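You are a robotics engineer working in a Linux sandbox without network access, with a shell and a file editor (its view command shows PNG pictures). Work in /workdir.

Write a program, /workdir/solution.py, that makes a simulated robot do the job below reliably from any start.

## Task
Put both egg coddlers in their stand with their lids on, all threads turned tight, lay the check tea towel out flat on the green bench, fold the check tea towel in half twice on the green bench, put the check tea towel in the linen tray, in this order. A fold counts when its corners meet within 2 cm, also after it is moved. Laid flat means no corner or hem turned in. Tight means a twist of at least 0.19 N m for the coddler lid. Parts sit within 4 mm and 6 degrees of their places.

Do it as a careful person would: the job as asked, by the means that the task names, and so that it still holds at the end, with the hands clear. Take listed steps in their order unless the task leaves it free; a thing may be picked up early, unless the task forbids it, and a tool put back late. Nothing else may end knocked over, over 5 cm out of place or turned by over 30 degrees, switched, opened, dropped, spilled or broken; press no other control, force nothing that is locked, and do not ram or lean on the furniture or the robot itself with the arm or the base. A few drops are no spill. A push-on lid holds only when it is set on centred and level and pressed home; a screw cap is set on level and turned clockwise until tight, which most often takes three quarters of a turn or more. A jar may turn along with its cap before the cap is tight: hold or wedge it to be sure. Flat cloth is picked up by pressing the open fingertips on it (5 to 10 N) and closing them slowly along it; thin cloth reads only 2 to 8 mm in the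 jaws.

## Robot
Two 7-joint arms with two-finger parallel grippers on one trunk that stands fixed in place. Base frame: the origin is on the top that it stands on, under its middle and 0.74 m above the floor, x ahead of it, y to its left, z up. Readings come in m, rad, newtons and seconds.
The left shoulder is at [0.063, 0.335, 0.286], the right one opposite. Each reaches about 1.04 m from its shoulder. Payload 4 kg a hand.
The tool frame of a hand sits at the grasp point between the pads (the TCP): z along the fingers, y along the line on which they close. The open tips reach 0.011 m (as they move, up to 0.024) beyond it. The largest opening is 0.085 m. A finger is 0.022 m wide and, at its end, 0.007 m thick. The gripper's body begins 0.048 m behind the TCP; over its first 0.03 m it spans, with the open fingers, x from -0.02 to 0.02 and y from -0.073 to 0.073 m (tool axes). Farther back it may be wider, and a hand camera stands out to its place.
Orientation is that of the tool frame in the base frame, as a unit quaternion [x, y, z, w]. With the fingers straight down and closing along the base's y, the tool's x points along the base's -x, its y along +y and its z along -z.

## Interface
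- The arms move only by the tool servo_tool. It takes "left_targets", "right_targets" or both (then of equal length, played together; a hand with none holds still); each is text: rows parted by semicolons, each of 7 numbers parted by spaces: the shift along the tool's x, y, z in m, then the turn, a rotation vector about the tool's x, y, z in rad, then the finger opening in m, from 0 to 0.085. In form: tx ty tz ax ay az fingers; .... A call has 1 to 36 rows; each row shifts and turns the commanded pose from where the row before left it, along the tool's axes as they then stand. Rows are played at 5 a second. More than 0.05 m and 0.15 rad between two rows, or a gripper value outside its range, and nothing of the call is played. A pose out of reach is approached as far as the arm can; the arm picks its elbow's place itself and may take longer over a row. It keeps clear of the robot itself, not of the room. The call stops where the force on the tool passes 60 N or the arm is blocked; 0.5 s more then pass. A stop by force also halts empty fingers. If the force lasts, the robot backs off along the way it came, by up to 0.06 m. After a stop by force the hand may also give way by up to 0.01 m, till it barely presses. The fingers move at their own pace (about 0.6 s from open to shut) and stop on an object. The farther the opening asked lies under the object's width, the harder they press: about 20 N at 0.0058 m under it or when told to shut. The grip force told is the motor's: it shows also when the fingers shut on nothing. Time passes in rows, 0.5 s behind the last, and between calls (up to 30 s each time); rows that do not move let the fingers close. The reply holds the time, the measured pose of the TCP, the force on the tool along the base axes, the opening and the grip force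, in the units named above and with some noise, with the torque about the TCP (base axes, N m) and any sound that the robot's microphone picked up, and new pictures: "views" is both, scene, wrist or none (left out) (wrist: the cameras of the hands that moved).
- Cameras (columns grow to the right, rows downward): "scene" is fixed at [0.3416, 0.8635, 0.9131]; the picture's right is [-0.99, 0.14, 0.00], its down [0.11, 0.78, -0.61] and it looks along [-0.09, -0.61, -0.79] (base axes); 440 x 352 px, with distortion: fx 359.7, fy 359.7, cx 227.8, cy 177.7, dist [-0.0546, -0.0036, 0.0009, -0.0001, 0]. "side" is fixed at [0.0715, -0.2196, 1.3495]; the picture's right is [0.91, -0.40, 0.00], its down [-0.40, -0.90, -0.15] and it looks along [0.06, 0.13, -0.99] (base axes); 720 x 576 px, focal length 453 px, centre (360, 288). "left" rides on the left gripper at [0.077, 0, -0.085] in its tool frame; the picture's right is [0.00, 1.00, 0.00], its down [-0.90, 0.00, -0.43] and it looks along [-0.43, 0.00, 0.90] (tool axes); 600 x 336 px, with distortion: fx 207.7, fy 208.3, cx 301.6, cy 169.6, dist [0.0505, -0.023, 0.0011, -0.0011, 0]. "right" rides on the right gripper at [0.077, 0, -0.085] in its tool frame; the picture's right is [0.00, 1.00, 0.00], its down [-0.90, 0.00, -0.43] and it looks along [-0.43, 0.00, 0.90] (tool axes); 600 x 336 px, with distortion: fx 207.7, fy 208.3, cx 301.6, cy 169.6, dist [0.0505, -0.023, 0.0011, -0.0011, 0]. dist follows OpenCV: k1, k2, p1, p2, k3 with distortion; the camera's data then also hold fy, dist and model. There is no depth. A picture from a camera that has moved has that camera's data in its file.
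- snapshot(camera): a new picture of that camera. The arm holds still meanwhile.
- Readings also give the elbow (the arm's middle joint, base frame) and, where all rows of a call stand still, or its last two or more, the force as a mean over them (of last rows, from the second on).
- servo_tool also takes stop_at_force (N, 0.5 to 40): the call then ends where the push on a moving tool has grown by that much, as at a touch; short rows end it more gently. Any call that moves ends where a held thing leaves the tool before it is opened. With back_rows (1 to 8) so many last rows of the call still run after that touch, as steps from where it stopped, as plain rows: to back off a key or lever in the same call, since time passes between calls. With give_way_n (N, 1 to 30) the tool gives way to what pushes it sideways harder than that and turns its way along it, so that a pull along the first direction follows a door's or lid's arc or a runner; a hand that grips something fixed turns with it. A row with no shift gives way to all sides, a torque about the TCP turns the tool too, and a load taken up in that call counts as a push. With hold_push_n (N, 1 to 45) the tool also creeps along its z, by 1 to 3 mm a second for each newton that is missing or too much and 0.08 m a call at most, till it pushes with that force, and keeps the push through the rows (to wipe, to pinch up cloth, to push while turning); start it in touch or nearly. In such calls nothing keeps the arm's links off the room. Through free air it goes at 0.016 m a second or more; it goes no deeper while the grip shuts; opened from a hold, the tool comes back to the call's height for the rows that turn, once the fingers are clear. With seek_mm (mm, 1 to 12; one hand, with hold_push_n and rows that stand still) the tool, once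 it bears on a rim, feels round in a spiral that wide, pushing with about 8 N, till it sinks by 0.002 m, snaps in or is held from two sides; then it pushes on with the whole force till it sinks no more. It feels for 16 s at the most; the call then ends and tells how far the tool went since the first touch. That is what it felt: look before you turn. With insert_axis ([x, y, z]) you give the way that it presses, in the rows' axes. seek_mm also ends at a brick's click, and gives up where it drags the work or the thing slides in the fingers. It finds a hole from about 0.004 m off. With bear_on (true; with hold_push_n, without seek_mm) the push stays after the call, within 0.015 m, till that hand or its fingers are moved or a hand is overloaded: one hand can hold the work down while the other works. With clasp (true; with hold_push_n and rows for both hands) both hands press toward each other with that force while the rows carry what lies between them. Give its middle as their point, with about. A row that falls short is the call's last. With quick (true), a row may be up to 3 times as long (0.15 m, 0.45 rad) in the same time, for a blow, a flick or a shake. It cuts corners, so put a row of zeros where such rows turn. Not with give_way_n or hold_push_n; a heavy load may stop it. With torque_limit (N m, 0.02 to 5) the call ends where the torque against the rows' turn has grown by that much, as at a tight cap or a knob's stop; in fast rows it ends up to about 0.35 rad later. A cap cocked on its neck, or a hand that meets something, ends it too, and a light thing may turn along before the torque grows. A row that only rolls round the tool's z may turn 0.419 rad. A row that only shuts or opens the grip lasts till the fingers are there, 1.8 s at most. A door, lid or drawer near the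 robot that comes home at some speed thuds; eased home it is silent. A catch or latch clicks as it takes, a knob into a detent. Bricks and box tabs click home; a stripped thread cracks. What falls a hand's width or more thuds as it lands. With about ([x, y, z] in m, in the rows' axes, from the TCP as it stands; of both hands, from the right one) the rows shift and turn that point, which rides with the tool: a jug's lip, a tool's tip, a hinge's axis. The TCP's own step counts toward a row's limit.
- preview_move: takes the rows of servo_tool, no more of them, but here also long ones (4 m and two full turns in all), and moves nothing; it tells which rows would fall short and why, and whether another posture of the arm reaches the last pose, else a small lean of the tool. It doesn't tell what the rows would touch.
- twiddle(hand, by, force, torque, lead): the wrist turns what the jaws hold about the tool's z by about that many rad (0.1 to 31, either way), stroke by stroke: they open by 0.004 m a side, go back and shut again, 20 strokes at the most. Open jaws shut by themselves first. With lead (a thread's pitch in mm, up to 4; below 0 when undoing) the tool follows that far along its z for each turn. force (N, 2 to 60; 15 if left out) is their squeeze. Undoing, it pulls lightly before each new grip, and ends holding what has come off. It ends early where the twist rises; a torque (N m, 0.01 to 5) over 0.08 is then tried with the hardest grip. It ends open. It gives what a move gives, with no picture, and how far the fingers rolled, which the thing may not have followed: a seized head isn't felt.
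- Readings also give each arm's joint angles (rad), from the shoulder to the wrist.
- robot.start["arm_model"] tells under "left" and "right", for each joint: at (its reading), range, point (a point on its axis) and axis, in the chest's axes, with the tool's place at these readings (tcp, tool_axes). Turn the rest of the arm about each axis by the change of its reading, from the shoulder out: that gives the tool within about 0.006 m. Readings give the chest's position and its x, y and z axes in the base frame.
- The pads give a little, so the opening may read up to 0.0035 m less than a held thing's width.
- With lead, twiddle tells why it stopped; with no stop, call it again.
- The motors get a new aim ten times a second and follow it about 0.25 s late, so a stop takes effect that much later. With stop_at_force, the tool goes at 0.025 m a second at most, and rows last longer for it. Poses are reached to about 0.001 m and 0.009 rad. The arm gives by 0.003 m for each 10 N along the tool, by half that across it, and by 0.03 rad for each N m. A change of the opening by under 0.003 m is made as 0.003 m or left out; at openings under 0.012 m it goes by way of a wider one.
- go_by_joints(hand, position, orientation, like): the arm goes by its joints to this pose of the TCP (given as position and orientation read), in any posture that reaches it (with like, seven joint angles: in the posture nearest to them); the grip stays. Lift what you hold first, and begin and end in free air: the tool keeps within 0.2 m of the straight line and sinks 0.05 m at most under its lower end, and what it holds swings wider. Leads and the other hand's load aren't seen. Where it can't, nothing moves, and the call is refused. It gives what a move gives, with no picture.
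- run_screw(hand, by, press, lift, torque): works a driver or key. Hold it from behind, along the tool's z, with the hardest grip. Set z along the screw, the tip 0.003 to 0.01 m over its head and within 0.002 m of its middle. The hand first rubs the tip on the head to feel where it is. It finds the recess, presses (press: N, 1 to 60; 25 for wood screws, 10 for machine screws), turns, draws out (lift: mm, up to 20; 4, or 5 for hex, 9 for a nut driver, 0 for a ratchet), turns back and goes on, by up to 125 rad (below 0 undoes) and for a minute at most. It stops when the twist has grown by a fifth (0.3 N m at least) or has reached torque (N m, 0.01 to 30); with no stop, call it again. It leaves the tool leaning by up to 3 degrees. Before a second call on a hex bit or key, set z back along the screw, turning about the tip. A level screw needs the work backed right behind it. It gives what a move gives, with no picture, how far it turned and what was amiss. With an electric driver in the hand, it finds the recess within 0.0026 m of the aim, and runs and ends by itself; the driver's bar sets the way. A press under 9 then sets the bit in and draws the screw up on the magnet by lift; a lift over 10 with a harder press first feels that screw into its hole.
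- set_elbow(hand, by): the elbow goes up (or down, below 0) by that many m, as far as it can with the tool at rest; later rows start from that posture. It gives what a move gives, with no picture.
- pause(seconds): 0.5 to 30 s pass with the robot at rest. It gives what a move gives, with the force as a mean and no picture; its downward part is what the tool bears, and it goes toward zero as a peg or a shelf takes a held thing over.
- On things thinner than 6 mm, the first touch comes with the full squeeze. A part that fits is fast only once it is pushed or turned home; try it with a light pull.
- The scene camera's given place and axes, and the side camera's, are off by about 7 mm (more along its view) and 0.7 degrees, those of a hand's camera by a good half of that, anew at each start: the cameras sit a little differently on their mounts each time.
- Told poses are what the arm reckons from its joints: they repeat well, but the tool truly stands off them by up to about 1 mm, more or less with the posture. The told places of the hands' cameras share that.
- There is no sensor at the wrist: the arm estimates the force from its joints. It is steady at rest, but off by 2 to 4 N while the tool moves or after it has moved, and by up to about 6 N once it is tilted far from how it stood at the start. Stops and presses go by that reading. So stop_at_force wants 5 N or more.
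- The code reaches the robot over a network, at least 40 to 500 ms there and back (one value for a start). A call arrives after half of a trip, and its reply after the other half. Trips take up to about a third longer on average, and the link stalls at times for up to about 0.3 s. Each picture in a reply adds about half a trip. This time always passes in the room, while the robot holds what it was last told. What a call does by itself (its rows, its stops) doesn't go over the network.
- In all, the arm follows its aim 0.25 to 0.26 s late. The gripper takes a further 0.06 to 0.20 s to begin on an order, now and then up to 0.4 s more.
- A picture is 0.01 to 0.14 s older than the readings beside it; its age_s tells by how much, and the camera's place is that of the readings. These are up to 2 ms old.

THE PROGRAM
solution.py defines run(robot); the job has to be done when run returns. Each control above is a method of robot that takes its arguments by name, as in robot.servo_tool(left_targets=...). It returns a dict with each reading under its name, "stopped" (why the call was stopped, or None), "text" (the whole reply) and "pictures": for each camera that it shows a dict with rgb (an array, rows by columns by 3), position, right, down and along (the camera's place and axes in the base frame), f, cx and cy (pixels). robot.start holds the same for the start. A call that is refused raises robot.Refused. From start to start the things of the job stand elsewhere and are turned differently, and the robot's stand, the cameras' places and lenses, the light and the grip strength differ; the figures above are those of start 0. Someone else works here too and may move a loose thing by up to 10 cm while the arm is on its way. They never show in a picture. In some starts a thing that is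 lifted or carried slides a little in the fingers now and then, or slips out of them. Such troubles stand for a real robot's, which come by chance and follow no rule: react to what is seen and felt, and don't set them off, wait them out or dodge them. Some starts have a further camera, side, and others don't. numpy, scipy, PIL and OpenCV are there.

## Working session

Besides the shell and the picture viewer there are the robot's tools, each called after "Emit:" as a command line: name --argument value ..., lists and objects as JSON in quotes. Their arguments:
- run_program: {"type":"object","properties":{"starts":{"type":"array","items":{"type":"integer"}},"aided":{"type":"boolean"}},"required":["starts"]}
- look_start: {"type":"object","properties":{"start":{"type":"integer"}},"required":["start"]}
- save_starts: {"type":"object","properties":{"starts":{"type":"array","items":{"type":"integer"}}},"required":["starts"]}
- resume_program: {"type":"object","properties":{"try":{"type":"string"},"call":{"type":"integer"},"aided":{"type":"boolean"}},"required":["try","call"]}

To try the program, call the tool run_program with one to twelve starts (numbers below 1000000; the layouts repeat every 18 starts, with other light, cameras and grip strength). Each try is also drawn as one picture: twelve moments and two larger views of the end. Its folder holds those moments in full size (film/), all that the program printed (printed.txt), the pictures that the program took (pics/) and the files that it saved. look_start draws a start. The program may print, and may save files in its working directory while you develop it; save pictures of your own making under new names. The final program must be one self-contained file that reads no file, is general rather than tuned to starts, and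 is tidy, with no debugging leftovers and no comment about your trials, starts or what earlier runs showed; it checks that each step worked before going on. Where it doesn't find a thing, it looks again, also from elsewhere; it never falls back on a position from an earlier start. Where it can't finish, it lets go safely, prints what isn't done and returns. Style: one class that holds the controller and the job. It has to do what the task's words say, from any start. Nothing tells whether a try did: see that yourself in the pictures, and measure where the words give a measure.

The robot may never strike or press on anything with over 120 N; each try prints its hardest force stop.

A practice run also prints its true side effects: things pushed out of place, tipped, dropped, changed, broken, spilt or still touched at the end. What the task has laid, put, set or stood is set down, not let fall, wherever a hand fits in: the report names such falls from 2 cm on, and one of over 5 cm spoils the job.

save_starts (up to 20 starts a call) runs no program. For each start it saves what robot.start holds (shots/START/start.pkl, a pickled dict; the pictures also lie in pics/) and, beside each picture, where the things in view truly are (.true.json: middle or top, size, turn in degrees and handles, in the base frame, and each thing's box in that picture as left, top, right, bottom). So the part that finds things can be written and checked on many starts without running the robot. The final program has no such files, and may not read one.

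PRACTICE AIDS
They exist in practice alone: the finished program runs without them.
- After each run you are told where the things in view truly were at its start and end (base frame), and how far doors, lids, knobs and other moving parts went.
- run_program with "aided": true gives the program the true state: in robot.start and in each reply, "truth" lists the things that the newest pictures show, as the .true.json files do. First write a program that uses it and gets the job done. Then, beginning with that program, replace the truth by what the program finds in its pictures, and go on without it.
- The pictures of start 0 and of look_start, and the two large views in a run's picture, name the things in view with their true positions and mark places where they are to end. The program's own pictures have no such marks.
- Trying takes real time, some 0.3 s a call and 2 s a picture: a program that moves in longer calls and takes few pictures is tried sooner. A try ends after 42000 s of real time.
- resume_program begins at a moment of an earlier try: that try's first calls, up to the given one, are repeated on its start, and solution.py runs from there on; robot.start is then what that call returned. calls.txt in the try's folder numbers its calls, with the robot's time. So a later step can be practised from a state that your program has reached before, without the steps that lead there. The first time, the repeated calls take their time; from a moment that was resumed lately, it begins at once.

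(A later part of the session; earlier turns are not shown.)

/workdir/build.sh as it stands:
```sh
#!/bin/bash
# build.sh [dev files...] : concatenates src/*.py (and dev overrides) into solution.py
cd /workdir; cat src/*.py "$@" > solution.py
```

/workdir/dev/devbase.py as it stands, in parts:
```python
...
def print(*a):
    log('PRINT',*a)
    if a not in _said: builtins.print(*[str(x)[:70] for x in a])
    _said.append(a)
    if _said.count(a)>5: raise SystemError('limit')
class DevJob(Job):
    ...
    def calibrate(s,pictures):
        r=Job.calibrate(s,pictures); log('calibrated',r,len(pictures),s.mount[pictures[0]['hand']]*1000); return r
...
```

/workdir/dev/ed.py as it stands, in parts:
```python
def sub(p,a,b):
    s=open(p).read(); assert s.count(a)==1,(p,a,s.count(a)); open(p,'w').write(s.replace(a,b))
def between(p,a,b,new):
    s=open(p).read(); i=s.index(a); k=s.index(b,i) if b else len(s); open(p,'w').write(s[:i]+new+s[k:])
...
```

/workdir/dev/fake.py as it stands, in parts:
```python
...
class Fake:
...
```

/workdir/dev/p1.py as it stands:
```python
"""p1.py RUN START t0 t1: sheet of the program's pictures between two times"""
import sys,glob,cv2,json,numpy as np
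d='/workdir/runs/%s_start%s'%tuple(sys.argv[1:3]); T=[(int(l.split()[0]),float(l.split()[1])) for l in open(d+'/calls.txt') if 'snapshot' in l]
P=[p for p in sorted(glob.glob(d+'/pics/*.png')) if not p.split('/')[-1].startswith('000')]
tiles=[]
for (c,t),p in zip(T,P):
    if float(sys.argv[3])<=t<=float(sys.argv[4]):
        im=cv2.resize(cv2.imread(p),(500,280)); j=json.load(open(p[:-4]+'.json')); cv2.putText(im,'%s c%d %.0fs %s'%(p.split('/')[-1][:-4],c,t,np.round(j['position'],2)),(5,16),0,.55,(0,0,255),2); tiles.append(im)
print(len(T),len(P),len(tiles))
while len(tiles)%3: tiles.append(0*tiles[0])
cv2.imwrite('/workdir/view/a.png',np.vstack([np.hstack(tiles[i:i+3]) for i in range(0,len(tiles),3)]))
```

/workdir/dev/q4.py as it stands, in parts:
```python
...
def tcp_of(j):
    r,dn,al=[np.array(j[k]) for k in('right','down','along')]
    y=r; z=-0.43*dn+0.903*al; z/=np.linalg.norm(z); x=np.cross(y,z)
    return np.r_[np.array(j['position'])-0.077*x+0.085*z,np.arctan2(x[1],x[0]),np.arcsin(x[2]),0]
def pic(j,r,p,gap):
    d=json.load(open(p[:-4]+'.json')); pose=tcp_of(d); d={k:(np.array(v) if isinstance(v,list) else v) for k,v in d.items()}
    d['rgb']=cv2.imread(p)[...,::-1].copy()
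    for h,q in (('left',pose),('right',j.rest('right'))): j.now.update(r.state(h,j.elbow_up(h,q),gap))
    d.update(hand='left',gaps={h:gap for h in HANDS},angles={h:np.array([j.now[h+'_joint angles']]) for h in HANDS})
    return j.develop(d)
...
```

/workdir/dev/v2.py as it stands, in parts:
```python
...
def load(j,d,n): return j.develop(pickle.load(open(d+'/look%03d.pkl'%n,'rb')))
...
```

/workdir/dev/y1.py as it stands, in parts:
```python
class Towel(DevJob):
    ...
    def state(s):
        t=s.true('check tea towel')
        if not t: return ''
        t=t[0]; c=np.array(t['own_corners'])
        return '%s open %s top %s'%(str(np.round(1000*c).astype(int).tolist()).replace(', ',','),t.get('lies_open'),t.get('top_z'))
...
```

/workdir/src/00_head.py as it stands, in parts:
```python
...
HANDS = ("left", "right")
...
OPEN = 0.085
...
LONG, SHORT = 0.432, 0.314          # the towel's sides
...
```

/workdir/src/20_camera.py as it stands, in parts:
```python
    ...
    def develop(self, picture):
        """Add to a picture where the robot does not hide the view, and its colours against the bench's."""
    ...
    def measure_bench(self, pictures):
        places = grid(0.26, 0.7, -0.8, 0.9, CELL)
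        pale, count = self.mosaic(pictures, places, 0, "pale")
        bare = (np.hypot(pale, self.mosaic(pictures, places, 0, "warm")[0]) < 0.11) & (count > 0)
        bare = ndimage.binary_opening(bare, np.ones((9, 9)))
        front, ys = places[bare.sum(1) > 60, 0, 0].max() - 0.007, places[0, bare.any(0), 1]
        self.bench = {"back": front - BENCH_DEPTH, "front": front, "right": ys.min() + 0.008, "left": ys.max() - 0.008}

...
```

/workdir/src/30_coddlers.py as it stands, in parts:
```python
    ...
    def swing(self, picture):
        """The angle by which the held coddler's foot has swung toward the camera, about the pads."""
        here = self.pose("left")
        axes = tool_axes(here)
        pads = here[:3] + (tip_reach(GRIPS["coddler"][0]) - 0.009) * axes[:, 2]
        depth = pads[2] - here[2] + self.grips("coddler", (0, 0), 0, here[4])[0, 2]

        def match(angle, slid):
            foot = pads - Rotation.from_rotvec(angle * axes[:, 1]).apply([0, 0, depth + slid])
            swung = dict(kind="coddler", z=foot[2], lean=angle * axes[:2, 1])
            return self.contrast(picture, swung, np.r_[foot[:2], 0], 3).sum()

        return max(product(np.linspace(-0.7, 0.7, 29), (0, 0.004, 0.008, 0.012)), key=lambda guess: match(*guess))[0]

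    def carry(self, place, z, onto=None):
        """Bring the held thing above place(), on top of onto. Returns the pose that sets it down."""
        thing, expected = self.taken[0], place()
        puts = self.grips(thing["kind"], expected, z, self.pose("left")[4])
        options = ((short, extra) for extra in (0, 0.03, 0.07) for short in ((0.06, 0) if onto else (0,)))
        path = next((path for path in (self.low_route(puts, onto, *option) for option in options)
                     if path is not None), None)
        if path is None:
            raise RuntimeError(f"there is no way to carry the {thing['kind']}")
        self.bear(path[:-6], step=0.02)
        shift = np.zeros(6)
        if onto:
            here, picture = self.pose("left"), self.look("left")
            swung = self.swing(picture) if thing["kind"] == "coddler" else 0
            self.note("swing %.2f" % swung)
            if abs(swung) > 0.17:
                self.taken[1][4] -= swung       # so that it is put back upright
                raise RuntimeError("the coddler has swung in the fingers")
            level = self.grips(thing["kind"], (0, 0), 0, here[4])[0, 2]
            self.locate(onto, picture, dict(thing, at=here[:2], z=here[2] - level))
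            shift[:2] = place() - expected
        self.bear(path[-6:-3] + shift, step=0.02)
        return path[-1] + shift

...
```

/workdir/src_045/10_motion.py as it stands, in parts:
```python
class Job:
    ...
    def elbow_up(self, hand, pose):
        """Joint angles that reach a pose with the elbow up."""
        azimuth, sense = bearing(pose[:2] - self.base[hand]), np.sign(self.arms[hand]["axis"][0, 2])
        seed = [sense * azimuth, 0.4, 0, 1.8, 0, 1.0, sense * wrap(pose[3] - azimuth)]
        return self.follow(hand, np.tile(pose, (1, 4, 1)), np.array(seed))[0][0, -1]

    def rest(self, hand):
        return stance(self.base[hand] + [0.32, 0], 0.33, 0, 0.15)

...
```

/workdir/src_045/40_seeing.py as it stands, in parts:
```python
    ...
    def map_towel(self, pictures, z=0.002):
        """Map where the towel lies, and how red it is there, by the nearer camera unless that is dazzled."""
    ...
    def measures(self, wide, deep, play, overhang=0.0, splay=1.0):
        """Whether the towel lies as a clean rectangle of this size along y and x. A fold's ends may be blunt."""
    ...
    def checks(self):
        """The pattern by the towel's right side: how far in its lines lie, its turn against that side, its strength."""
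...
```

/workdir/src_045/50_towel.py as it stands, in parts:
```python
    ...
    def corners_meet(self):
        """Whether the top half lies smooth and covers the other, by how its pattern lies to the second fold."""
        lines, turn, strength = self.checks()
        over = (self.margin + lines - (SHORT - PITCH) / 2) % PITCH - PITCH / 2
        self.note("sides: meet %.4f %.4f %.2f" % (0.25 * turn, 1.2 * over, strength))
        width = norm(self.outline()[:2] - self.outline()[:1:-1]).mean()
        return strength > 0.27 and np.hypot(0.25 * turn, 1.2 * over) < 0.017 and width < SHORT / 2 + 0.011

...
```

View /workdir/view/a.png

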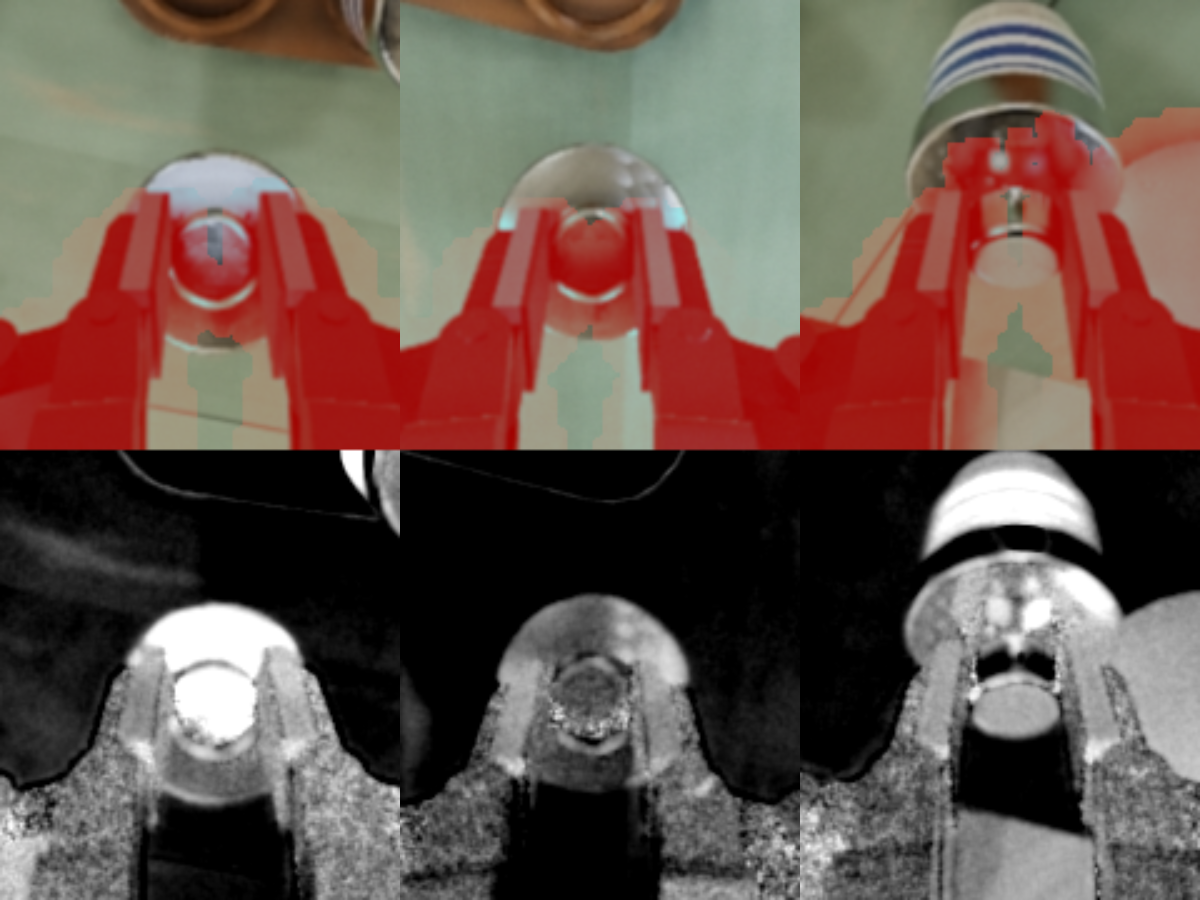

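```bash
cd /workdir; cat > /tmp/e.py <<'E'
exec(open('/workdir/dev/ed.py').read())
between(D,"        return max(product(np.linspace(-0.7","    def carry(",'''        score, angle = max((match(angle, slid), angle)
                           for angle, slid in product(np.linspace(-0.7, 0.7, 29), (0, 0.004, 0.008, 0.012)))
        return angle if score > 9 else 0.0

''')
sub(D,"abs(swung) > 0.17","abs(swung) > 0.38")
E
python3 /tmp/e.py; grep -n "def swing" -A22 src/30_coddlers.py; sed -n 75,424p src/50_towel.py
```

```text
102:    def swing(self, picture):
103-        """The angle by which the held coddler's foot has swung toward the camera, about the pads."""
104-        here = self.pose("left")
105-        axes = tool_axes(here)
106-        pads = here[:3] + (tip_reach(GRIPS["coddler"][0]) - 0.009) * axes[:, 2]
107-        depth = pads[2] - here[2] + self.grips("coddler", (0, 0), 0, here[4])[0, 2]
108-
109-        def match(angle, slid):
110-            foot = pads - Rotation.from_rotvec(angle * axes[:, 1]).apply([0, 0, depth + slid])
111-            swung = dict(kind="coddler", z=foot[2], lean=angle * axes[:2, 1])
112-            return self.contrast(picture, swung, np.r_[foot[:2], 0], 3).sum()
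113-
114-        score, angle = max((match(angle, slid), angle)
115-                           for angle, slid in product(np.linspace(-0.7, 0.7, 29), (0, 0.004, 0.008, 0.012)))
116-        return angle if score > 9 else 0.0
117-
118-    def carry(self, place, z, onto=None):
119-        """Bring the held thing above place(), on top of onto. Returns the pose that sets it down."""
120-        thing, expected = self.taken[0], place()
121-        puts = self.grips(thing["kind"], expected, z, self.pose("left")[4])
122-        options = ((short, extra) for extra in (0, 0.03, 0.07) for short in ((0.06, 0) if onto else (0,)))
123-        path = next((path for path in (self.low_route(puts, onto, *option) for option in options)
124-                     if path is not None), None)
            self.move("right", raised(self.pose("right"), 0.07))
        raise RuntimeError("the tray does not go where it should")

    def beside_stand(self, ys, wide, deep, skew=0.0):
        """How far the stand is from a strip that runs from this deep to the front edge, at each of these ys."""
        posts = np.array([cylinder for thing in self.settled for cylinder in self.cylinders(thing)])
        away = posts[:, :2] - np.stack(np.broadcast_arrays(self.bench["front"] - deep, ys), -1)[:, None]
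        outside = np.maximum([-away @ heading(skew), abs(away @ leftward(heading(skew))) - wide / 2], 0)
        return (np.hypot(*outside) - posts[:, 2]).min(1)

    def clear_lane(self):
        """Choose the strip along the front edge on which the towel is spread, and part tray and towel."""
        lanes, right = np.arange(-0.25, 0.15, 0.005), self.bench["right"]
        beside = lanes - LONG / 2 - 0.03 - TRAY[1]
        room = np.minimum(self.beside_stand(lanes, LONG, SHORT + 0.015), (beside - right - 0.03) / 2)
        best = np.argmax(np.minimum(room, 0.02) - 0.05 * abs(lanes))
        self.lane = lanes[best]
        tray = self.see_tray()
        if np.sum(self.inside_tray(tray, self.cloth) > 0.012) > 10:
            self.fetch()
            return
        if self.points(tray)[:, 1].max() > self.lane - LONG / 2 - 0.025:
            y = np.clip(right + 0.09, beside[best] - 0.03, beside[best])
            self.slide_tray(np.array([self.bench["front"] - 0.15, y]), 0, 0.02)
        self.lane_clear = True

    @staticmethod
    def inside_tray(tray, places):
        """How far these places lie inside the tray's outer edge."""
        axes = heading(tray["yaw"] + np.array([0, np.pi / 2]))
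        return (TRAY - abs((places - tray["at"]) @ axes.T)).min(-1)

    # ------------------------------------------------------------------ the towel

    def middle(self, wide, deep):
        """The most central y for a strip of this size between the tray and the stand."""
        ys = np.linspace(self.lane - max(LONG - wide, 0) / 2, max(self.lane, 0), 50)
        return ys[np.argmax(np.minimum(self.beside_stand(ys, wide, deep), 0.02) - 0.05 * abs(ys - ys[-1]))]

    def over_edge(self, length, apart, end, y):
        """Stations that let cloth of this length hang, then draw it in over the bench's front edge."""
        front, high = self.bench["front"], length + 0.025
        return np.array([(x, y, z, 0, apart) for x, z in (
            (front - 0.15, high), (front + 0.045, high - 0.01), (front + 0.06, high / 2), (front + 0.045, 0.073),
            (front - 0.02, 0.048), (end + 0.03, 0.028), (end, 0.02), (end, 0.005))])

    def draw_in(self, apart):
        """Stations that lay the towel out behind an edge that is held this far apart."""
        front, length = self.bench["front"], (SHORT if apart > SHORT else LONG) - BITE
        wide = max(apart + 0.03, SHORT)
        for end in np.linspace(max(front - 0.02 - length, 0.18), front - SHORT + 0.02, 6):
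            y = self.middle(wide, front - end + BITE)
            if y > self.lane - 0.01 and self.beside_stand(np.array([y]), wide, front - end + BITE)[0] > 0.01:
                break
        return self.over_edge(length, apart, end, y)

    def lay_away(self, apart):
        """Stations that lay the towel out away from the robot, till the held hem hangs over the front edge."""
        front, end = self.bench["front"], max(self.bench["front"] + 0.035, 0.52)
        return np.array([(x, self.lane, z, 0, apart) for x, z in (
            (max(front - 0.335, 0.18), 0.31), (front - 0.235, 0.26), (front - 0.115, 0.17), (end - 0.065, 0.075),
            (end - 0.005, 0.04), (end, 0.01))])

    def draw_out(self, places, closings, way):
        """Hang the towel from two places, stretch it and lay it that way. False if they are out of reach."""
        paths = self.plan_pair(places, closings, way(norm(places[0] - places[1])))
        if paths and self.hang(paths, stretch=True):
            self.lay(way(self.apart() - 0.003))
        return bool(paths)

    def just(self, kind):
        """Whether the towel was last drawn out in this way."""
        return bool(self.draws) and self.draws[-1][0] == kind

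    def shake_out(self):
        """Draw out a towel that shows no hem by two places far apart, rather on its free far side.

        If that was just done, the near side by which it was held is left out, since that would keep it twisted.
        """
        depth = ndimage.distance_transform_edt(self.towel["cloth"]) * FINE
        ring = self.towel["origin"] + FINE * np.argwhere(abs(depth - min(0.028, depth.max() / 2)) < FINE)
        ring = ring[np.min([norm(ring - base) for base in self.base.values()], 0) > 0.22]
        spread = self.chance.uniform(1, np.pi / 2)
        if self.just("shake"):
            ring, spread = ring[ring[:, 0] > self.cloth[:, 0].min() + 0.09], spread - 0.4
        ways = heading(self.chance.uniform(-1.2, 1.2, (12, 1)) + np.array([spread, -spread]))
        pairs = ring[np.argmax(ways @ ring.T, -1)] if len(ring) else []
        for places in sorted(pairs, key=lambda pair: -norm(pair[0] - pair[1])):
            line = places[0] - places[1]
            if norm(line) > 0.1 and self.draw_out(places, [leftward(unit(line))] * 2, self.draw_in):
                self.draws += [("shake", 0, 0)] * (not self.misses)
                return
        self.draws.append(("fetch", 0, 0))
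        self.fetch()

    def hem_grips(self, hem, corners):
        """Where to pinch a hem near its two ends, and the ways into the cloth there."""
        places, inwards = [], []
        for piece, corner, sense in zip((hem[9::-1], hem[-10:]), corners, (-1, 1)):
            onward = unit(piece[-2] - piece[0])
            inward = sense * leftward(onward)
            place = piece[-3] + (BITE - 0.001) * inward
            beyond = self.extent(place - 0.01 * inward, onward) - 0.018 if corner else 0
            places.append(place + (beyond - self.misses % 3 * (0.006 if corner else 0.02)) * onward)
            inwards.append(inward)
        return np.array(places), np.array(inwards)

    def options(self):
        """Ways to draw the towel out by one of its hems, the most promising first, and rather not those just tried.

        A hem that is drawn in ends up rolled. So a whole long one is laid away, to hang free over the edge.
        """
        options = []
        for hem, corners in self.hems():
            facing, length = self.station(hem[[0, -1]])[3:]
            whole, near = all(corners) and length > LONG - 0.055, abs(facing) < 0.5
            merit = length + 0.02 * sum(corners) - 0.12 * near + self.chance.uniform(0, 0.03 + 0.03 * self.misses)
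            far, close = abs(facing) > 1.1, abs(facing) < 2
            for kind, bonus, possible in (("away", 0.14, whole and far), ("in", 0.02, close),
                                          ("flipped", -0.06 * (close and length < SHORT), far)):
                alike = [kind == done and abs(wrap(facing - way)) < 0.4 and abs(length - size) < 0.02
                         for done, way, size in self.draws[-8:]]
                repeats = 4 * self.just("away") if kind == "away" else sum(alike)
                if possible and length > (0.14 if self.just("shake") and any(corners) else 0.165):
                    options.append((merit + bonus - 0.06 * repeats, (kind, facing, length), hem, corners))
        return [option[1:] for option in sorted(options, key=lambda option: -option[0])]

    def pull_in(self):
        """Pull a towel that lies flat, but hangs over the front edge, onto the bench. False if it does not."""
        corners = self.outline()
        near, front = corners[[3, 0]], self.bench["front"]
        along = unit(near[0] - near[1])
        if (corners[1:3, 0].max() < front - 0.01 or near[:, 0].max() < front - SHORT - 0.005 or along[1] < 0.96
                or abs(norm(near[0] - near[1]) - LONG) > 0.03):
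            return False
        for inset in (0.03, 0.05, 0.08):
            places = near + np.outer((-inset, inset), along) - 0.03 * leftward(along)
            goals = (front - SHORT + 0.007, self.lane) + np.outer((1, -1), (0, LONG / 2 - inset + 0.002))
            if self.drag(places, goals, 11):
                return True
        return False

    def smooth(self):
        """Brush out the sides of a towel that stays turned in only there. False if there is no call for it."""
        if self.brushed or len(self.draws) < 4 or not self.measures(LONG, SHORT, 0.07):
            return False
        corners = self.outline()
        near, far, blunt = corners[[3, 0]], corners[[2, 1]], self.bluntness(corners)
        if norm(far - near).min() < SHORT - 0.02:
            return False
        if max(norm(near[0] - near[1]), norm(far[0] - far[1])) < LONG - 0.015:
            strokes = list(product((0.5, 0.94, 0.06), (0, 1)))
        else:
            spots = {3: (0.06, 0), 0: (0.06, 1), 2: (0.94, 0), 1: (0.94, 1)}
            strokes = [spots[corner] for corner in np.flatnonzero(blunt > 0.0095) if self.just("away")]
        for share, side in strokes:
            self.brush(HANDS[side], (near + share * (far - near))[side], unit(near - near[::-1])[side])
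        self.brushed = True
        return bool(strokes)

    def spread(self):
        """Do what brings the towel a step nearer to lying flat."""
        self.pulls = self.pulls + 1 if self.pulls < 2 and self.pull_in() else 0
        if self.pulls or self.smooth():
            return
        self.brushed = False
        for draw, hem, corners in self.options():
            places, inwards = self.hem_grips(hem, corners)
            order = 1 if draw[0] == "in" else -1
            self.note("sides: ACT hem %d c%d %s %s %s" % (100 * draw[2] + 2, sum(corners), hem[0], hem[-1], draw[0]))
            if self.draw_out(places[::order], inwards[::order], self.lay_away if draw[0] == "away" else self.draw_in):
                self.draws += [draw] * (not self.misses)
                return
        self.shake_out()

    def fold_once(self):
        """Lift the towel by its middle line, and draw it in askew so that one half trails on the other."""
        corners = self.outline()
        ends = (corners[[0, 1]] + corners[[3, 2]]) / 2
        along = unit(ends[1] - ends[0])
        places = ends + np.outer((1, -1), (0.02 + 0.004 * self.misses) * along)
        end = self.bench["front"] + JUT - SHORT / 2 * np.sin(SKEW) - (LONG / 2 - 0.021) * np.cos(SKEW)
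        ys = np.linspace(max(-0.045, self.lane - 0.06), self.lane - 0.06, 30)
        y = ys[np.argmax(np.minimum(self.beside_stand(ys, SHORT, self.bench["front"] - end + 0.02, SKEW), 0.05))]
        stations = self.over_edge(LONG / 2, norm(places[1] - places[0]), end, y)
        stations[:, 1] += (stations[:, 0] - end) * np.tan(SKEW)
        stations[:, 3] = SKEW * np.clip(np.arange(len(stations)) / 2 - 0.5, 0, 1)
        for order in (-1, 1) if ends[0, 1] > -0.02 else (1, -1):
            if paths := self.plan_pair(places[::order], [leftward(along)] * 2, stations):
                if self.hang(paths, push=18):
                    self.lay(stations)
                return
        self.shake_out()

    def bring_to_edge(self, wide, skew, jut, aside=0.0):
        """Slide the folded towel till it lies this askew, with its far right corner this far over the bench's edge."""
        aim, span = self.bench["front"] + jut, np.array([[1], [-1]]) * 0.37 * wide
        for _ in range(4):
            corners = self.outline()
            near = corners[[3, 0]]
            along = unit(unit(corners[1] - corners[0]) - leftward(unit(near[0] - near[1])))
            far = near.mean(0) + LONG / 2 * along
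            off = far[0] + wide / 2 * along[1] * (skew > 0) - aim
            self.note("sides: off %.4f skew %.3f" % (off, bearing(along)))
            if abs(off) < 0.007 and abs(bearing(along) - skew) < 0.08 and not aside:
                return corners
            middle = far - (jut + 0.025) * along
            goal = aim - wide / 2 * np.sin(skew) - (jut + 0.025) * np.cos(skew), middle[1] + aside
            if not self.drag(middle + span * leftward(along), goal + span * leftward(heading(skew)), 20, 3):
                break
            aside = 0.0
            self.see_towel(0.28)
        raise RuntimeError("the folded towel does not go to the bench's edge")

    def turning_over(self, corners, last, splay):
        """Paths on which the hands take the towel's right side over to its left one, like a page.

        The hands end leaning to the left by last, and they lean apart by splay on the way.
        """
        along = unit(corners[1] - corners[0] + corners[2] - corners[3])
        shares = np.array([0, 0.04, 0.2, 0.5, 0.8, 0.97, 1])
        heights = (0, 0.025, 0.065, 0.085, 0.055, 0.025, 0.011)
        tips = {}
        for hand, (start, end), aside, short, turn, rolls in (
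                ("left", corners[[0, 3]], 0.021, 0.017, -np.pi, (0, -0.05, 0, 0.1, 0.25, 0.3, 0.3)),
                ("right", corners[[1, 2]], -0.013, 0.033, 0, (SLANT, 0.95, 0.65, 0.25, -last / 3, -last, -last))):
            start = start + aside * along + 0.028 * leftward(along)
            end = end + aside * along - short * leftward(along)
            way = stance(start + np.outer(shares, end - start), heights, bearing(along) + turn,
                         -splay * np.minimum(3 * shares, 1))
            way[:, 5] = rolls
            tips[hand] = np.vstack([way[0], *blend(way[:-1], way[1:], 2)])
        return {hand: self.lean(hand, tips[hand], tips[other][:, :2]) for hand, other in (HANDS, HANDS[::-1])}

    def plan_turn_over(self, corners):
        plans = [self.turning_over(corners, last, splay) for last in (0.3, 0.15) for splay in (0.05, 0.1, 0.15, 0.2)]
        rooms = [min(self.leeway({hand: path[part] for hand, path in paths.items()}, 0.03, self.find("tray"))
                     for part in (slice(7), slice(6, None))) for paths in plans]
        self.note("sides: plans %s" % np.round(rooms, 3))
        return plans[np.argmax(np.minimum(rooms, 0.012))] if max(rooms) > 0 else None

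    def fold_again(self):
        """Take both layers at the jutting corner and at the first fold, and turn the right half over the left."""
        corners = self.bring_to_edge(SHORT, SKEW, JUT)
        paths = self.plan_turn_over(corners)
        if not paths:
            for aside in (-0.02, 0.02, -0.04, 0.04, -0.07):
                if self.plan_turn_over(corners + (0, aside)):
                    self.bring_to_edge(SHORT, SKEW, JUT, aside)
                    return
            raise RuntimeError("the towel's corners are out of reach")
        self.margin = self.checks()[0]
        self.hover(paths, 0.042)
        self.nip("right", paths["right"][0])
        self.lift_elbows()
        self.pinch({"left": paths["left"]}, 0.042, 13, -leftward(heading(paths["left"][0, 3])), 0.003)
        if self.pinching():
            self.together({hand: path[1:7] for hand, path in paths.items()})
            self.lift_elbows()
            self.together({hand: path[7:] for hand, path in paths.items()})
            self.note("turned over")
        self.release()

    def corners_meet(self):
        """Whether the top half lies smooth and covers the other, by how its pattern lies to the second fold."""
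        lines, turn, strength = self.checks()
        over = (self.margin + lines - (SHORT - PITCH) / 2) % PITCH - PITCH / 2
        self.note("sides: meet %.4f %.4f %.2f" % (0.25 * turn, 1.2 * over, strength))
        width = norm(self.outline()[:2] - self.outline()[:1:-1]).mean()
        return strength > 0.27 and np.hypot(0.25 * turn, 1.2 * over) < 0.017 and width < SHORT / 2 + 0.011

    def plan_stow(self, corners, tray):
        """Paths on which the hands lift the folded towel by its jutting corners and lay it in the tray."""
        y, apart = corners[1:3, 1].mean(), corners[2, 1] - corners[1, 1] - 0.06
        skew, yaw = bearing(corners[1] - corners[0] + corners[2] - corners[3]), wrap(2 * tray["yaw"]) / 2
        stations = [(self.bench["front"] + ahead, y, z, 0, apart) for ahead, z in (
            (0.022, 0), (0.016, 0.05), (-0.03, 0.15), (-0.09, 0.24))]
        stations += [(*(tray["at"] + ahead * heading(yaw)), z, yaw - skew, apart) for ahead, z in (
            (-0.145, 0.24), (-0.125, 0.205), (-0.06, 0.16), (0.025, 0.1), (0.075, 0.05), (0.088, 0.02))]
        paths = {hand: self.share_of(hand, np.array(stations), side * 0.45, [SLANT, 0.95] + [0.6] * 8)
                 for hand, side in zip(HANDS, (-1, 1))}
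        return paths if self.leeway(paths, 0.01, (*self.find("tray"), tray)) > 0 else None

    def stow(self):
        """Take the folded towel by its jutting corners, and lay it in the tray."""
        corners = self.bring_to_edge(SHORT / 2, 0, 0.033)
        paths = self.plan_stow(corners, self.see_tray())
        if not paths:
            self.slide_tray(np.array([self.bench["front"] - 0.12, corners[:, 1].min() - TRAY[1] - 0.05]), 0, 0.02)
            self.lane_clear = False
            return
        self.hover(paths, 0.03)
        self.lane_clear = False
        for hand in HANDS[::-1]:
            self.nip(hand, paths[hand][0])
        if self.pinching():
            self.together({hand: path[1:13] for hand, path in paths.items()})
            self.note("lifted")
            self.together({hand: path[13:] for hand, path in paths.items()})
            self.note("laid")
        self.release()

    def towel_step(self):
        """Look at the towel, and do the next thing that it needs. Returns False if there is nothing left to do.

        folds counts the folds since it lay flat. What does not come out cleanly is spread out anew.
        """
        if self.folds is None:
            if not self.lane_clear:
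                self.clear_lane()
                return True
            self.see_towel(0.43)
            if self.measures(LONG, SHORT, np.interp(len(self.draws), (7, 17), (0.0095, 0.0125))):
                self.folds, self.margin, self.draws, self.pulls = 1, None, [], 0
                self.fold_once()
            else:
                self.spread()
            return True
        if self.folds == 2 and (depths := self.inside_tray(self.see_tray(), self.cloth)).max() > 0.01:
            self.folds, self.lane_clear = None, False
            return not (depths.min() > -0.005 and self.measures(SHORT / 2 + 0.01, LONG / 2, 0.028, 0.05))
        self.see_towel(0.28)
        if self.measures(SHORT, LONG / 2, 0.012, splay=0.008):
            self.fold_again()
        elif (self.margin is not None and self.measures(SHORT / 2, LONG / 2, 0.02, 0.06)
              and (self.folds == 2 or self.corners_meet())):
            self.folds = 2
            self.stow()
        else:
            self.folds = None
        return True

    def do_towel(self):
        troubles = 0
        for _ in range(90):
            try:
                if not self.towel_step():
                    return
            except TROUBLES as trouble:
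                print(f"Trying again: {trouble}.")
                self.put_cloth_down()
                troubles += 1
                if troubles % 3 == 0:
                    self.folds, self.lane_clear = None, False
        raise RuntimeError("the towel keeps going wrong")

    def return_tray(self):
        if self.tray_home:
            self.slide_tray(self.tray_home["at"], self.tray_home["yaw"])
```

```bash
cd /workdir; tail -75 runs/045_start1047/calls.txt | grep -n snapshot | tr '\n' ';'; python3 dev/p1.py 045 1047 1440 1700
```

```text
10:570 1446.8 s snapshot;11:571 1447.3 s snapshot;25:585 1489.7 s snapshot;26:586 1490.1 s snapshot;37:597 1515.0 s snapshot;38:598 1515.4 s snapshot;40:600 1517.9 s snapshot;41:601 1518.4 s snapshot;57:617 1576.3 s snapshot;58:618 1576.8 s snapshot;60:620 1579.1 s snapshot;61:621 1579.6 s snapshot;71:631 1602.9 s snapshot;72:632 1603.4 s snapshot;116 116 14
```

View /workdir/view/a.png

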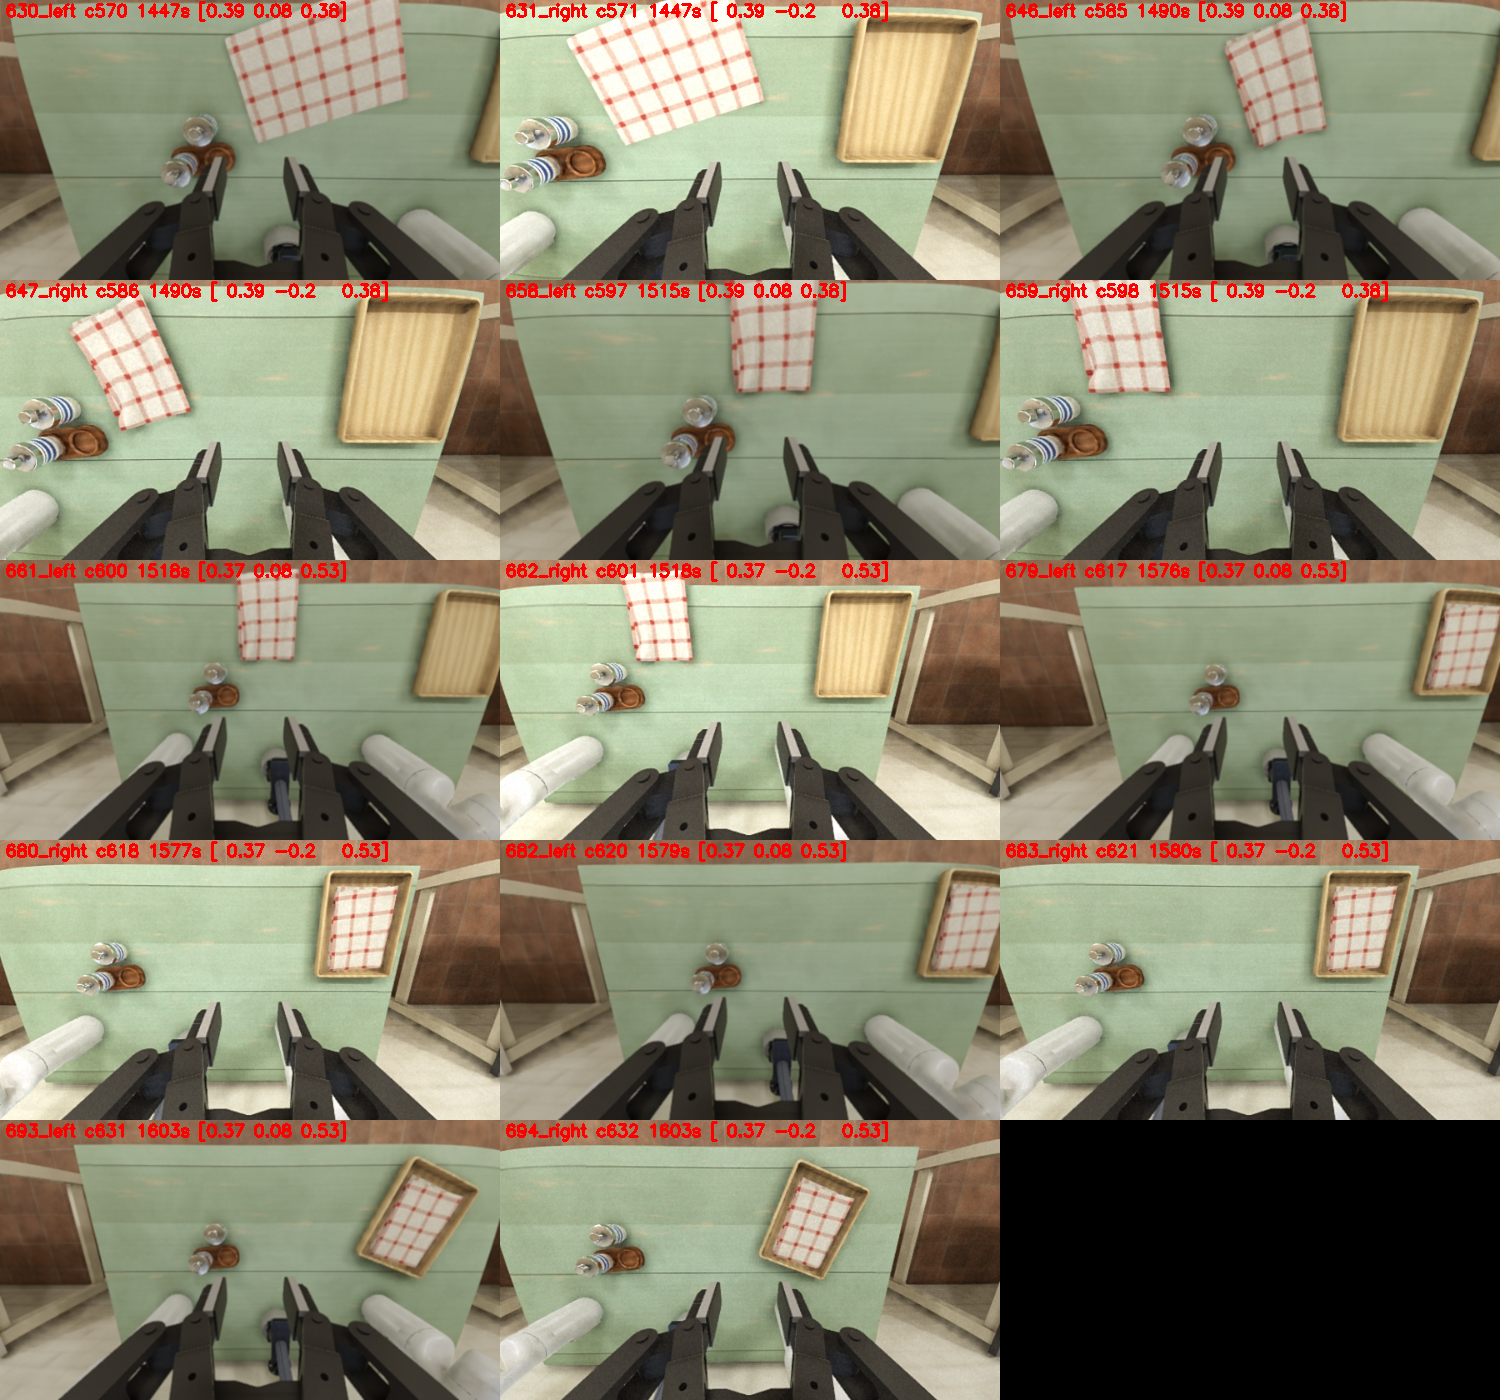

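```bash
cd /workdir; for d in runs/039_* runs/040_* runs/044_*; do [ -f $d/log.txt ] && echo "$d $(grep -o 'meet [-0-9. ]*' $d/log.txt | awk '{printf "(%d %d %.2f = %d) ", $2*1000,$3*1000,$4,1000*sqrt($2*$2+$3*$3)}')"; done; grep -n "def checks" -A24 src/40_seeing.py; grep -n "def measures" -A16 src/40_seeing.py; cat dev/o4.py
```

```text
runs/039_start252 (-8 7 0.35 = 11) 
runs/039_start255 (-6 2 0.34 = 6) 
runs/039_start258 (2 -1 0.34 = 2) 
runs/039_start259 (-6 -1 0.34 = 6) 
runs/039_start261 (-15 7 0.34 = 16) 
runs/039_start262 (-1 8 0.34 = 8) 
runs/039_start263 (-10 14 0.33 = 17) (-2 5 0.34 = 6) 
runs/039_start264 
runs/039_start265 
runs/039_start266 (0 0 0.00 = 0) (0 0 0.00 = 0) (0 0 0.00 = 0) (0 0 0.00 = 0) (0 0 0.00 = 0) (-37 11 0.16 = 39) (-2 -3 0.30 = 4) 
runs/039_start268 (2 6 0.34 = 7) 
runs/039_start269 (1 5 0.34 = 5) 
runs/040_start1008 (5 -4 0.32 = 6) (0 0 0.00 = 0) 
runs/040_start1009 (-21 8 0.19 = 22) (-12 9 0.34 = 15) 
runs/040_start1010 (-3 0 0.34 = 3) 
runs/040_start1011 (2 -10 0.34 = 10) 
runs/040_start1012 (0 0 0.36 = 0) 
runs/040_start1013 (-2 3 0.34 = 4) 
runs/040_start1014 (0 0 0.00 = 0) (0 0 0.00 = 0) 
runs/040_start1016 (-17 6 0.33 = 18) (3 12 0.31 = 12) 
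runs/040_start1021 (-5 -3 0.33 = 6) 
runs/040_start1022 
runs/040_start1023 (5 -5 0.34 = 7) 
runs/040_start1025 (0 -2 0.32 = 2) 
runs/044_start1027 (-3 6 0.19 = 7) (-6 -3 0.34 = 6) 
runs/044_start1030 (2 1 0.33 = 2) 
runs/044_start1032 (0 0 0.00 = 0) (-8 -8 0.30 = 12) 
runs/044_start1033 (-2 5 0.34 = 6) 
runs/044_start1034 (-6 6 0.33 = 8) 
runs/044_start1035 (-18 2 0.33 = 18) (-6 2 0.34 = 6) 
runs/044_start1036 (-13 10 0.29 = 17) (-3 2 0.29 = 4) 
runs/044_start1037 (1 -4 0.34 = 4) 
runs/044_start1038 (5 2 0.34 = 5) 
runs/044_start1040 (-1 7 0.33 = 7) 
runs/044_start1042 (8 -19 0.30 = 20) 
runs/044_start1043 (-2 12 0.33 = 12) 
109:    def checks(self):
110-        """The pattern by the towel's right side: how far in its lines lie, its turn against that side, its strength."""
111-        near, far = self.outline()[:2]
112-        spots = grid(0.045, LONG / 2 - 0.02, 0.015, SHORT / 2 - 0.03, FINE).reshape(-1, 2)
113-        red = self.towel_at("warm", far + spots @ np.array([unit(near - far), leftward(unit(far - near))]))
114-        turns = np.linspace(-0.15, 0.15, 61)
115-        axes = np.stack([heading(turns), leftward(heading(turns))], -1)
116-        waves = (red - red.mean()) / red.std() @ np.exp(2j * np.pi / PITCH * spots @ axes) / len(red)
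117-        best = np.argmax(abs(waves).sum(1))
118-        return np.angle(waves[best, 1]) * PITCH / (2 * np.pi), turns[best], abs(waves[best]).min()
95:    def measures(self, wide, deep, play, overhang=0.0, splay=1.0):
96-        """Whether the towel lies as a clean rectangle of this size along y and x. A fold's ends may be blunt."""
97-        corners, rim, edge = self.outline(), self.free_rim(), self.bench["front"] - 0.006
98-        sides = np.roll(corners, -1, 0) - corners
99-        excess = norm(sides) - (deep, wide, deep, wide) - 0.003
100-        if corners[1:3, 0].min() > edge - 0.006:
101-            excess[::2] += np.clip(-excess[::2], 0, overhang)
102-        if corners[:2, 1].min() < self.bench["right"] + 0.012:
103-            excess[1::2] += np.clip(-excess[1::2], 0, overhang)
104-        stray = abs(((rim[:, None] - corners) * leftward(unit(sides))).sum(-1).min(1)).max()
105-        blunt = self.bluntness(corners) * ((0.6, 1, 1, 0.6) if self.folds else 1)
106-        self.note("sides %s stray %.4f" % (excess, max(stray, *blunt)))
107-        return max(stray, *blunt, *abs(excess)) < play and abs(excess[1] - excess[3]) < splay
108-
109-    def checks(self):
110-        """The pattern by the towel's right side: how far in its lines lie, its turn against that side, its strength."""
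111-        near, far = self.outline()[:2]
"""o4.py: run towel_step of the FINAL build on recorded views, with the motions stubbed"""
exec(open('/workdir/dev/v2.py').read().split("if __name__")[0])
for s,ns in (('1042',range(64,138,2)),('1030',(37,39,41,43,45,48))):
    d='/workdir/runs/044_start'+s; j=job(d); j.lane_clear=True; out=[]
    def view(h,a=0):
        P=[load(j,d,k) for k in (n-1,n)]
        for p in P: j.hide(p,j.settled)
        j.map_towel(P); return P
    j.view=view
    j.draw_out=lambda p,c,w:(out.append('%d:%s'%(n,w.__name__[:3])),True)[1]
    for name in ('fetch','brush','fold_once','fold_again','stow','drag'): setattr(j,name,lambda *a,name=name:(out.append('%d:%s'%(n,name)),True)[1])
    for n in ns:
        if s=='1042': j.folds=None
        if n==48 and s=='1030': j.margin=0.0; j.corners_meet(); j.corners_meet=lambda:True
        j.towel_step()
    print(s,*out); print([d[0] for d in j.draws])
```

```bash
cd /workdir; ./build.sh dev/devbase.py; cat > dev/q5.py <<'E'
exec(open('/workdir/dev/q4.py').read().split("def pic(")[0])
def pics(j,r,ps,gap):
    ds={}
    for p in ps:
        d=json.load(open(p[:-4]+'.json')); pose=tcp_of(d); d={k:(np.array(v) if isinstance(v,list) else v) for k,v in d.items()}
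        d['rgb']=cv2.imread(p)[...,::-1].copy(); d['hand']='left' if 'left' in p else 'right'; ds[d['hand']]=(d,pose)
    for h in HANDS: j.now.update(r.state(h,j.elbow_up(h,ds[h][1] if h in ds else j.rest(h)),gap))
    return [j.develop(dict(d,gaps={h:gap for h in HANDS},angles={h:np.array([j.now[h+'_joint angles']]) for h in HANDS})) for d,_ in ds.values()]
for d in sorted(glob.glob('/workdir/runs/045_start*')):
    st=int(d[-4:])
    if st==1046: continue
    r=Fake(st%18); j=r.job=DevJob(r); said=[]; j.note=lambda t,*a:said.append(t)
    P=[p for p in sorted(glob.glob(d+'/pics/*.png')) if not p.split('/')[-1].startswith('000')]
    j.measure_bench([pics(j,r,[p],OPEN)[0] for p in P[:2]])
    for h in HANDS: j.calibrate([pics(j,r,[p],OPEN)[0] for p in [p for p in P if h in p][:5]])
    j.measure_bench([pics(j,r,[p],OPEN)[0] for p in P[:2]+P[10:15]])
    out=[]; j.folds=1
    for a,b in zip(P[20:],P[21:]):
        if 'left' in a and 'right' in b and abs(tcp_of(json.load(open(a[:-4]+'.json')))[2]-.28)<.01:
            j.map_towel(pics(j,r,[a,b],.042))
            if j.measures(SHORT, LONG / 2, 0.012, splay=0.008): j.margin=j.checks()[0]
            elif j.margin is not None and j.measures(SHORT / 2, LONG / 2, 0.02, 0.06):
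                ok=j.corners_meet(); out.append('%s %s %s'%(a[-12:-9],said[-1][7:],ok)); j.margin=None
    builtins.print(st,out,flush=True)
E
timeout 500 python3 dev/q5.py
```

```text
1044 ['354 meet -0.0013 0.0078 0.32 True']
1047 ['646 meet -0.0100 0.0011 0.34 True']
1049 ['444 meet 0.0038 -0.0112 0.32 True']
1050 ['409 meet 0.0050 -0.0109 0.35 True']
1057 ['344 meet -0.0075 -0.0002 0.34 True']
1058 ['487 meet 0.0038 -0.0007 0.34 True']
1059 ['356 meet 0.0213 -0.0038 0.30 False', '523 meet 0.0038 0.0014 0.33 True']
1060 ['361 meet -0.0375 0.0092 0.17 False', '520 meet 0.0038 -0.0036 0.33 True']
1061 ['360 meet -0.0062 0.0079 0.25 False', '517 meet 0.0050 -0.0012 0.32 True']
```

```bash
cd /workdir; python3 - <<'E'
import cv2,numpy as np
d='/workdir/runs/045_start1047/pics/'
def c(n,x,y,w=170,h=190): return cv2.resize(cv2.imread(d+n+'.png')[y:y+h,x:x+w],(510,570),interpolation=cv2.INTER_CUBIC)
a=np.hstack([c('646_left',250,0),c('647_right',70,0),c('658_left',245,0)])
b=np.hstack([c('659_right',60,0),c('693_left',430,30,150,168),c('694_right',300,30,150,168)])
cv2.imwrite('/workdir/view/a.png',np.vstack([a,b]))
E
```

```text
(no output)
```

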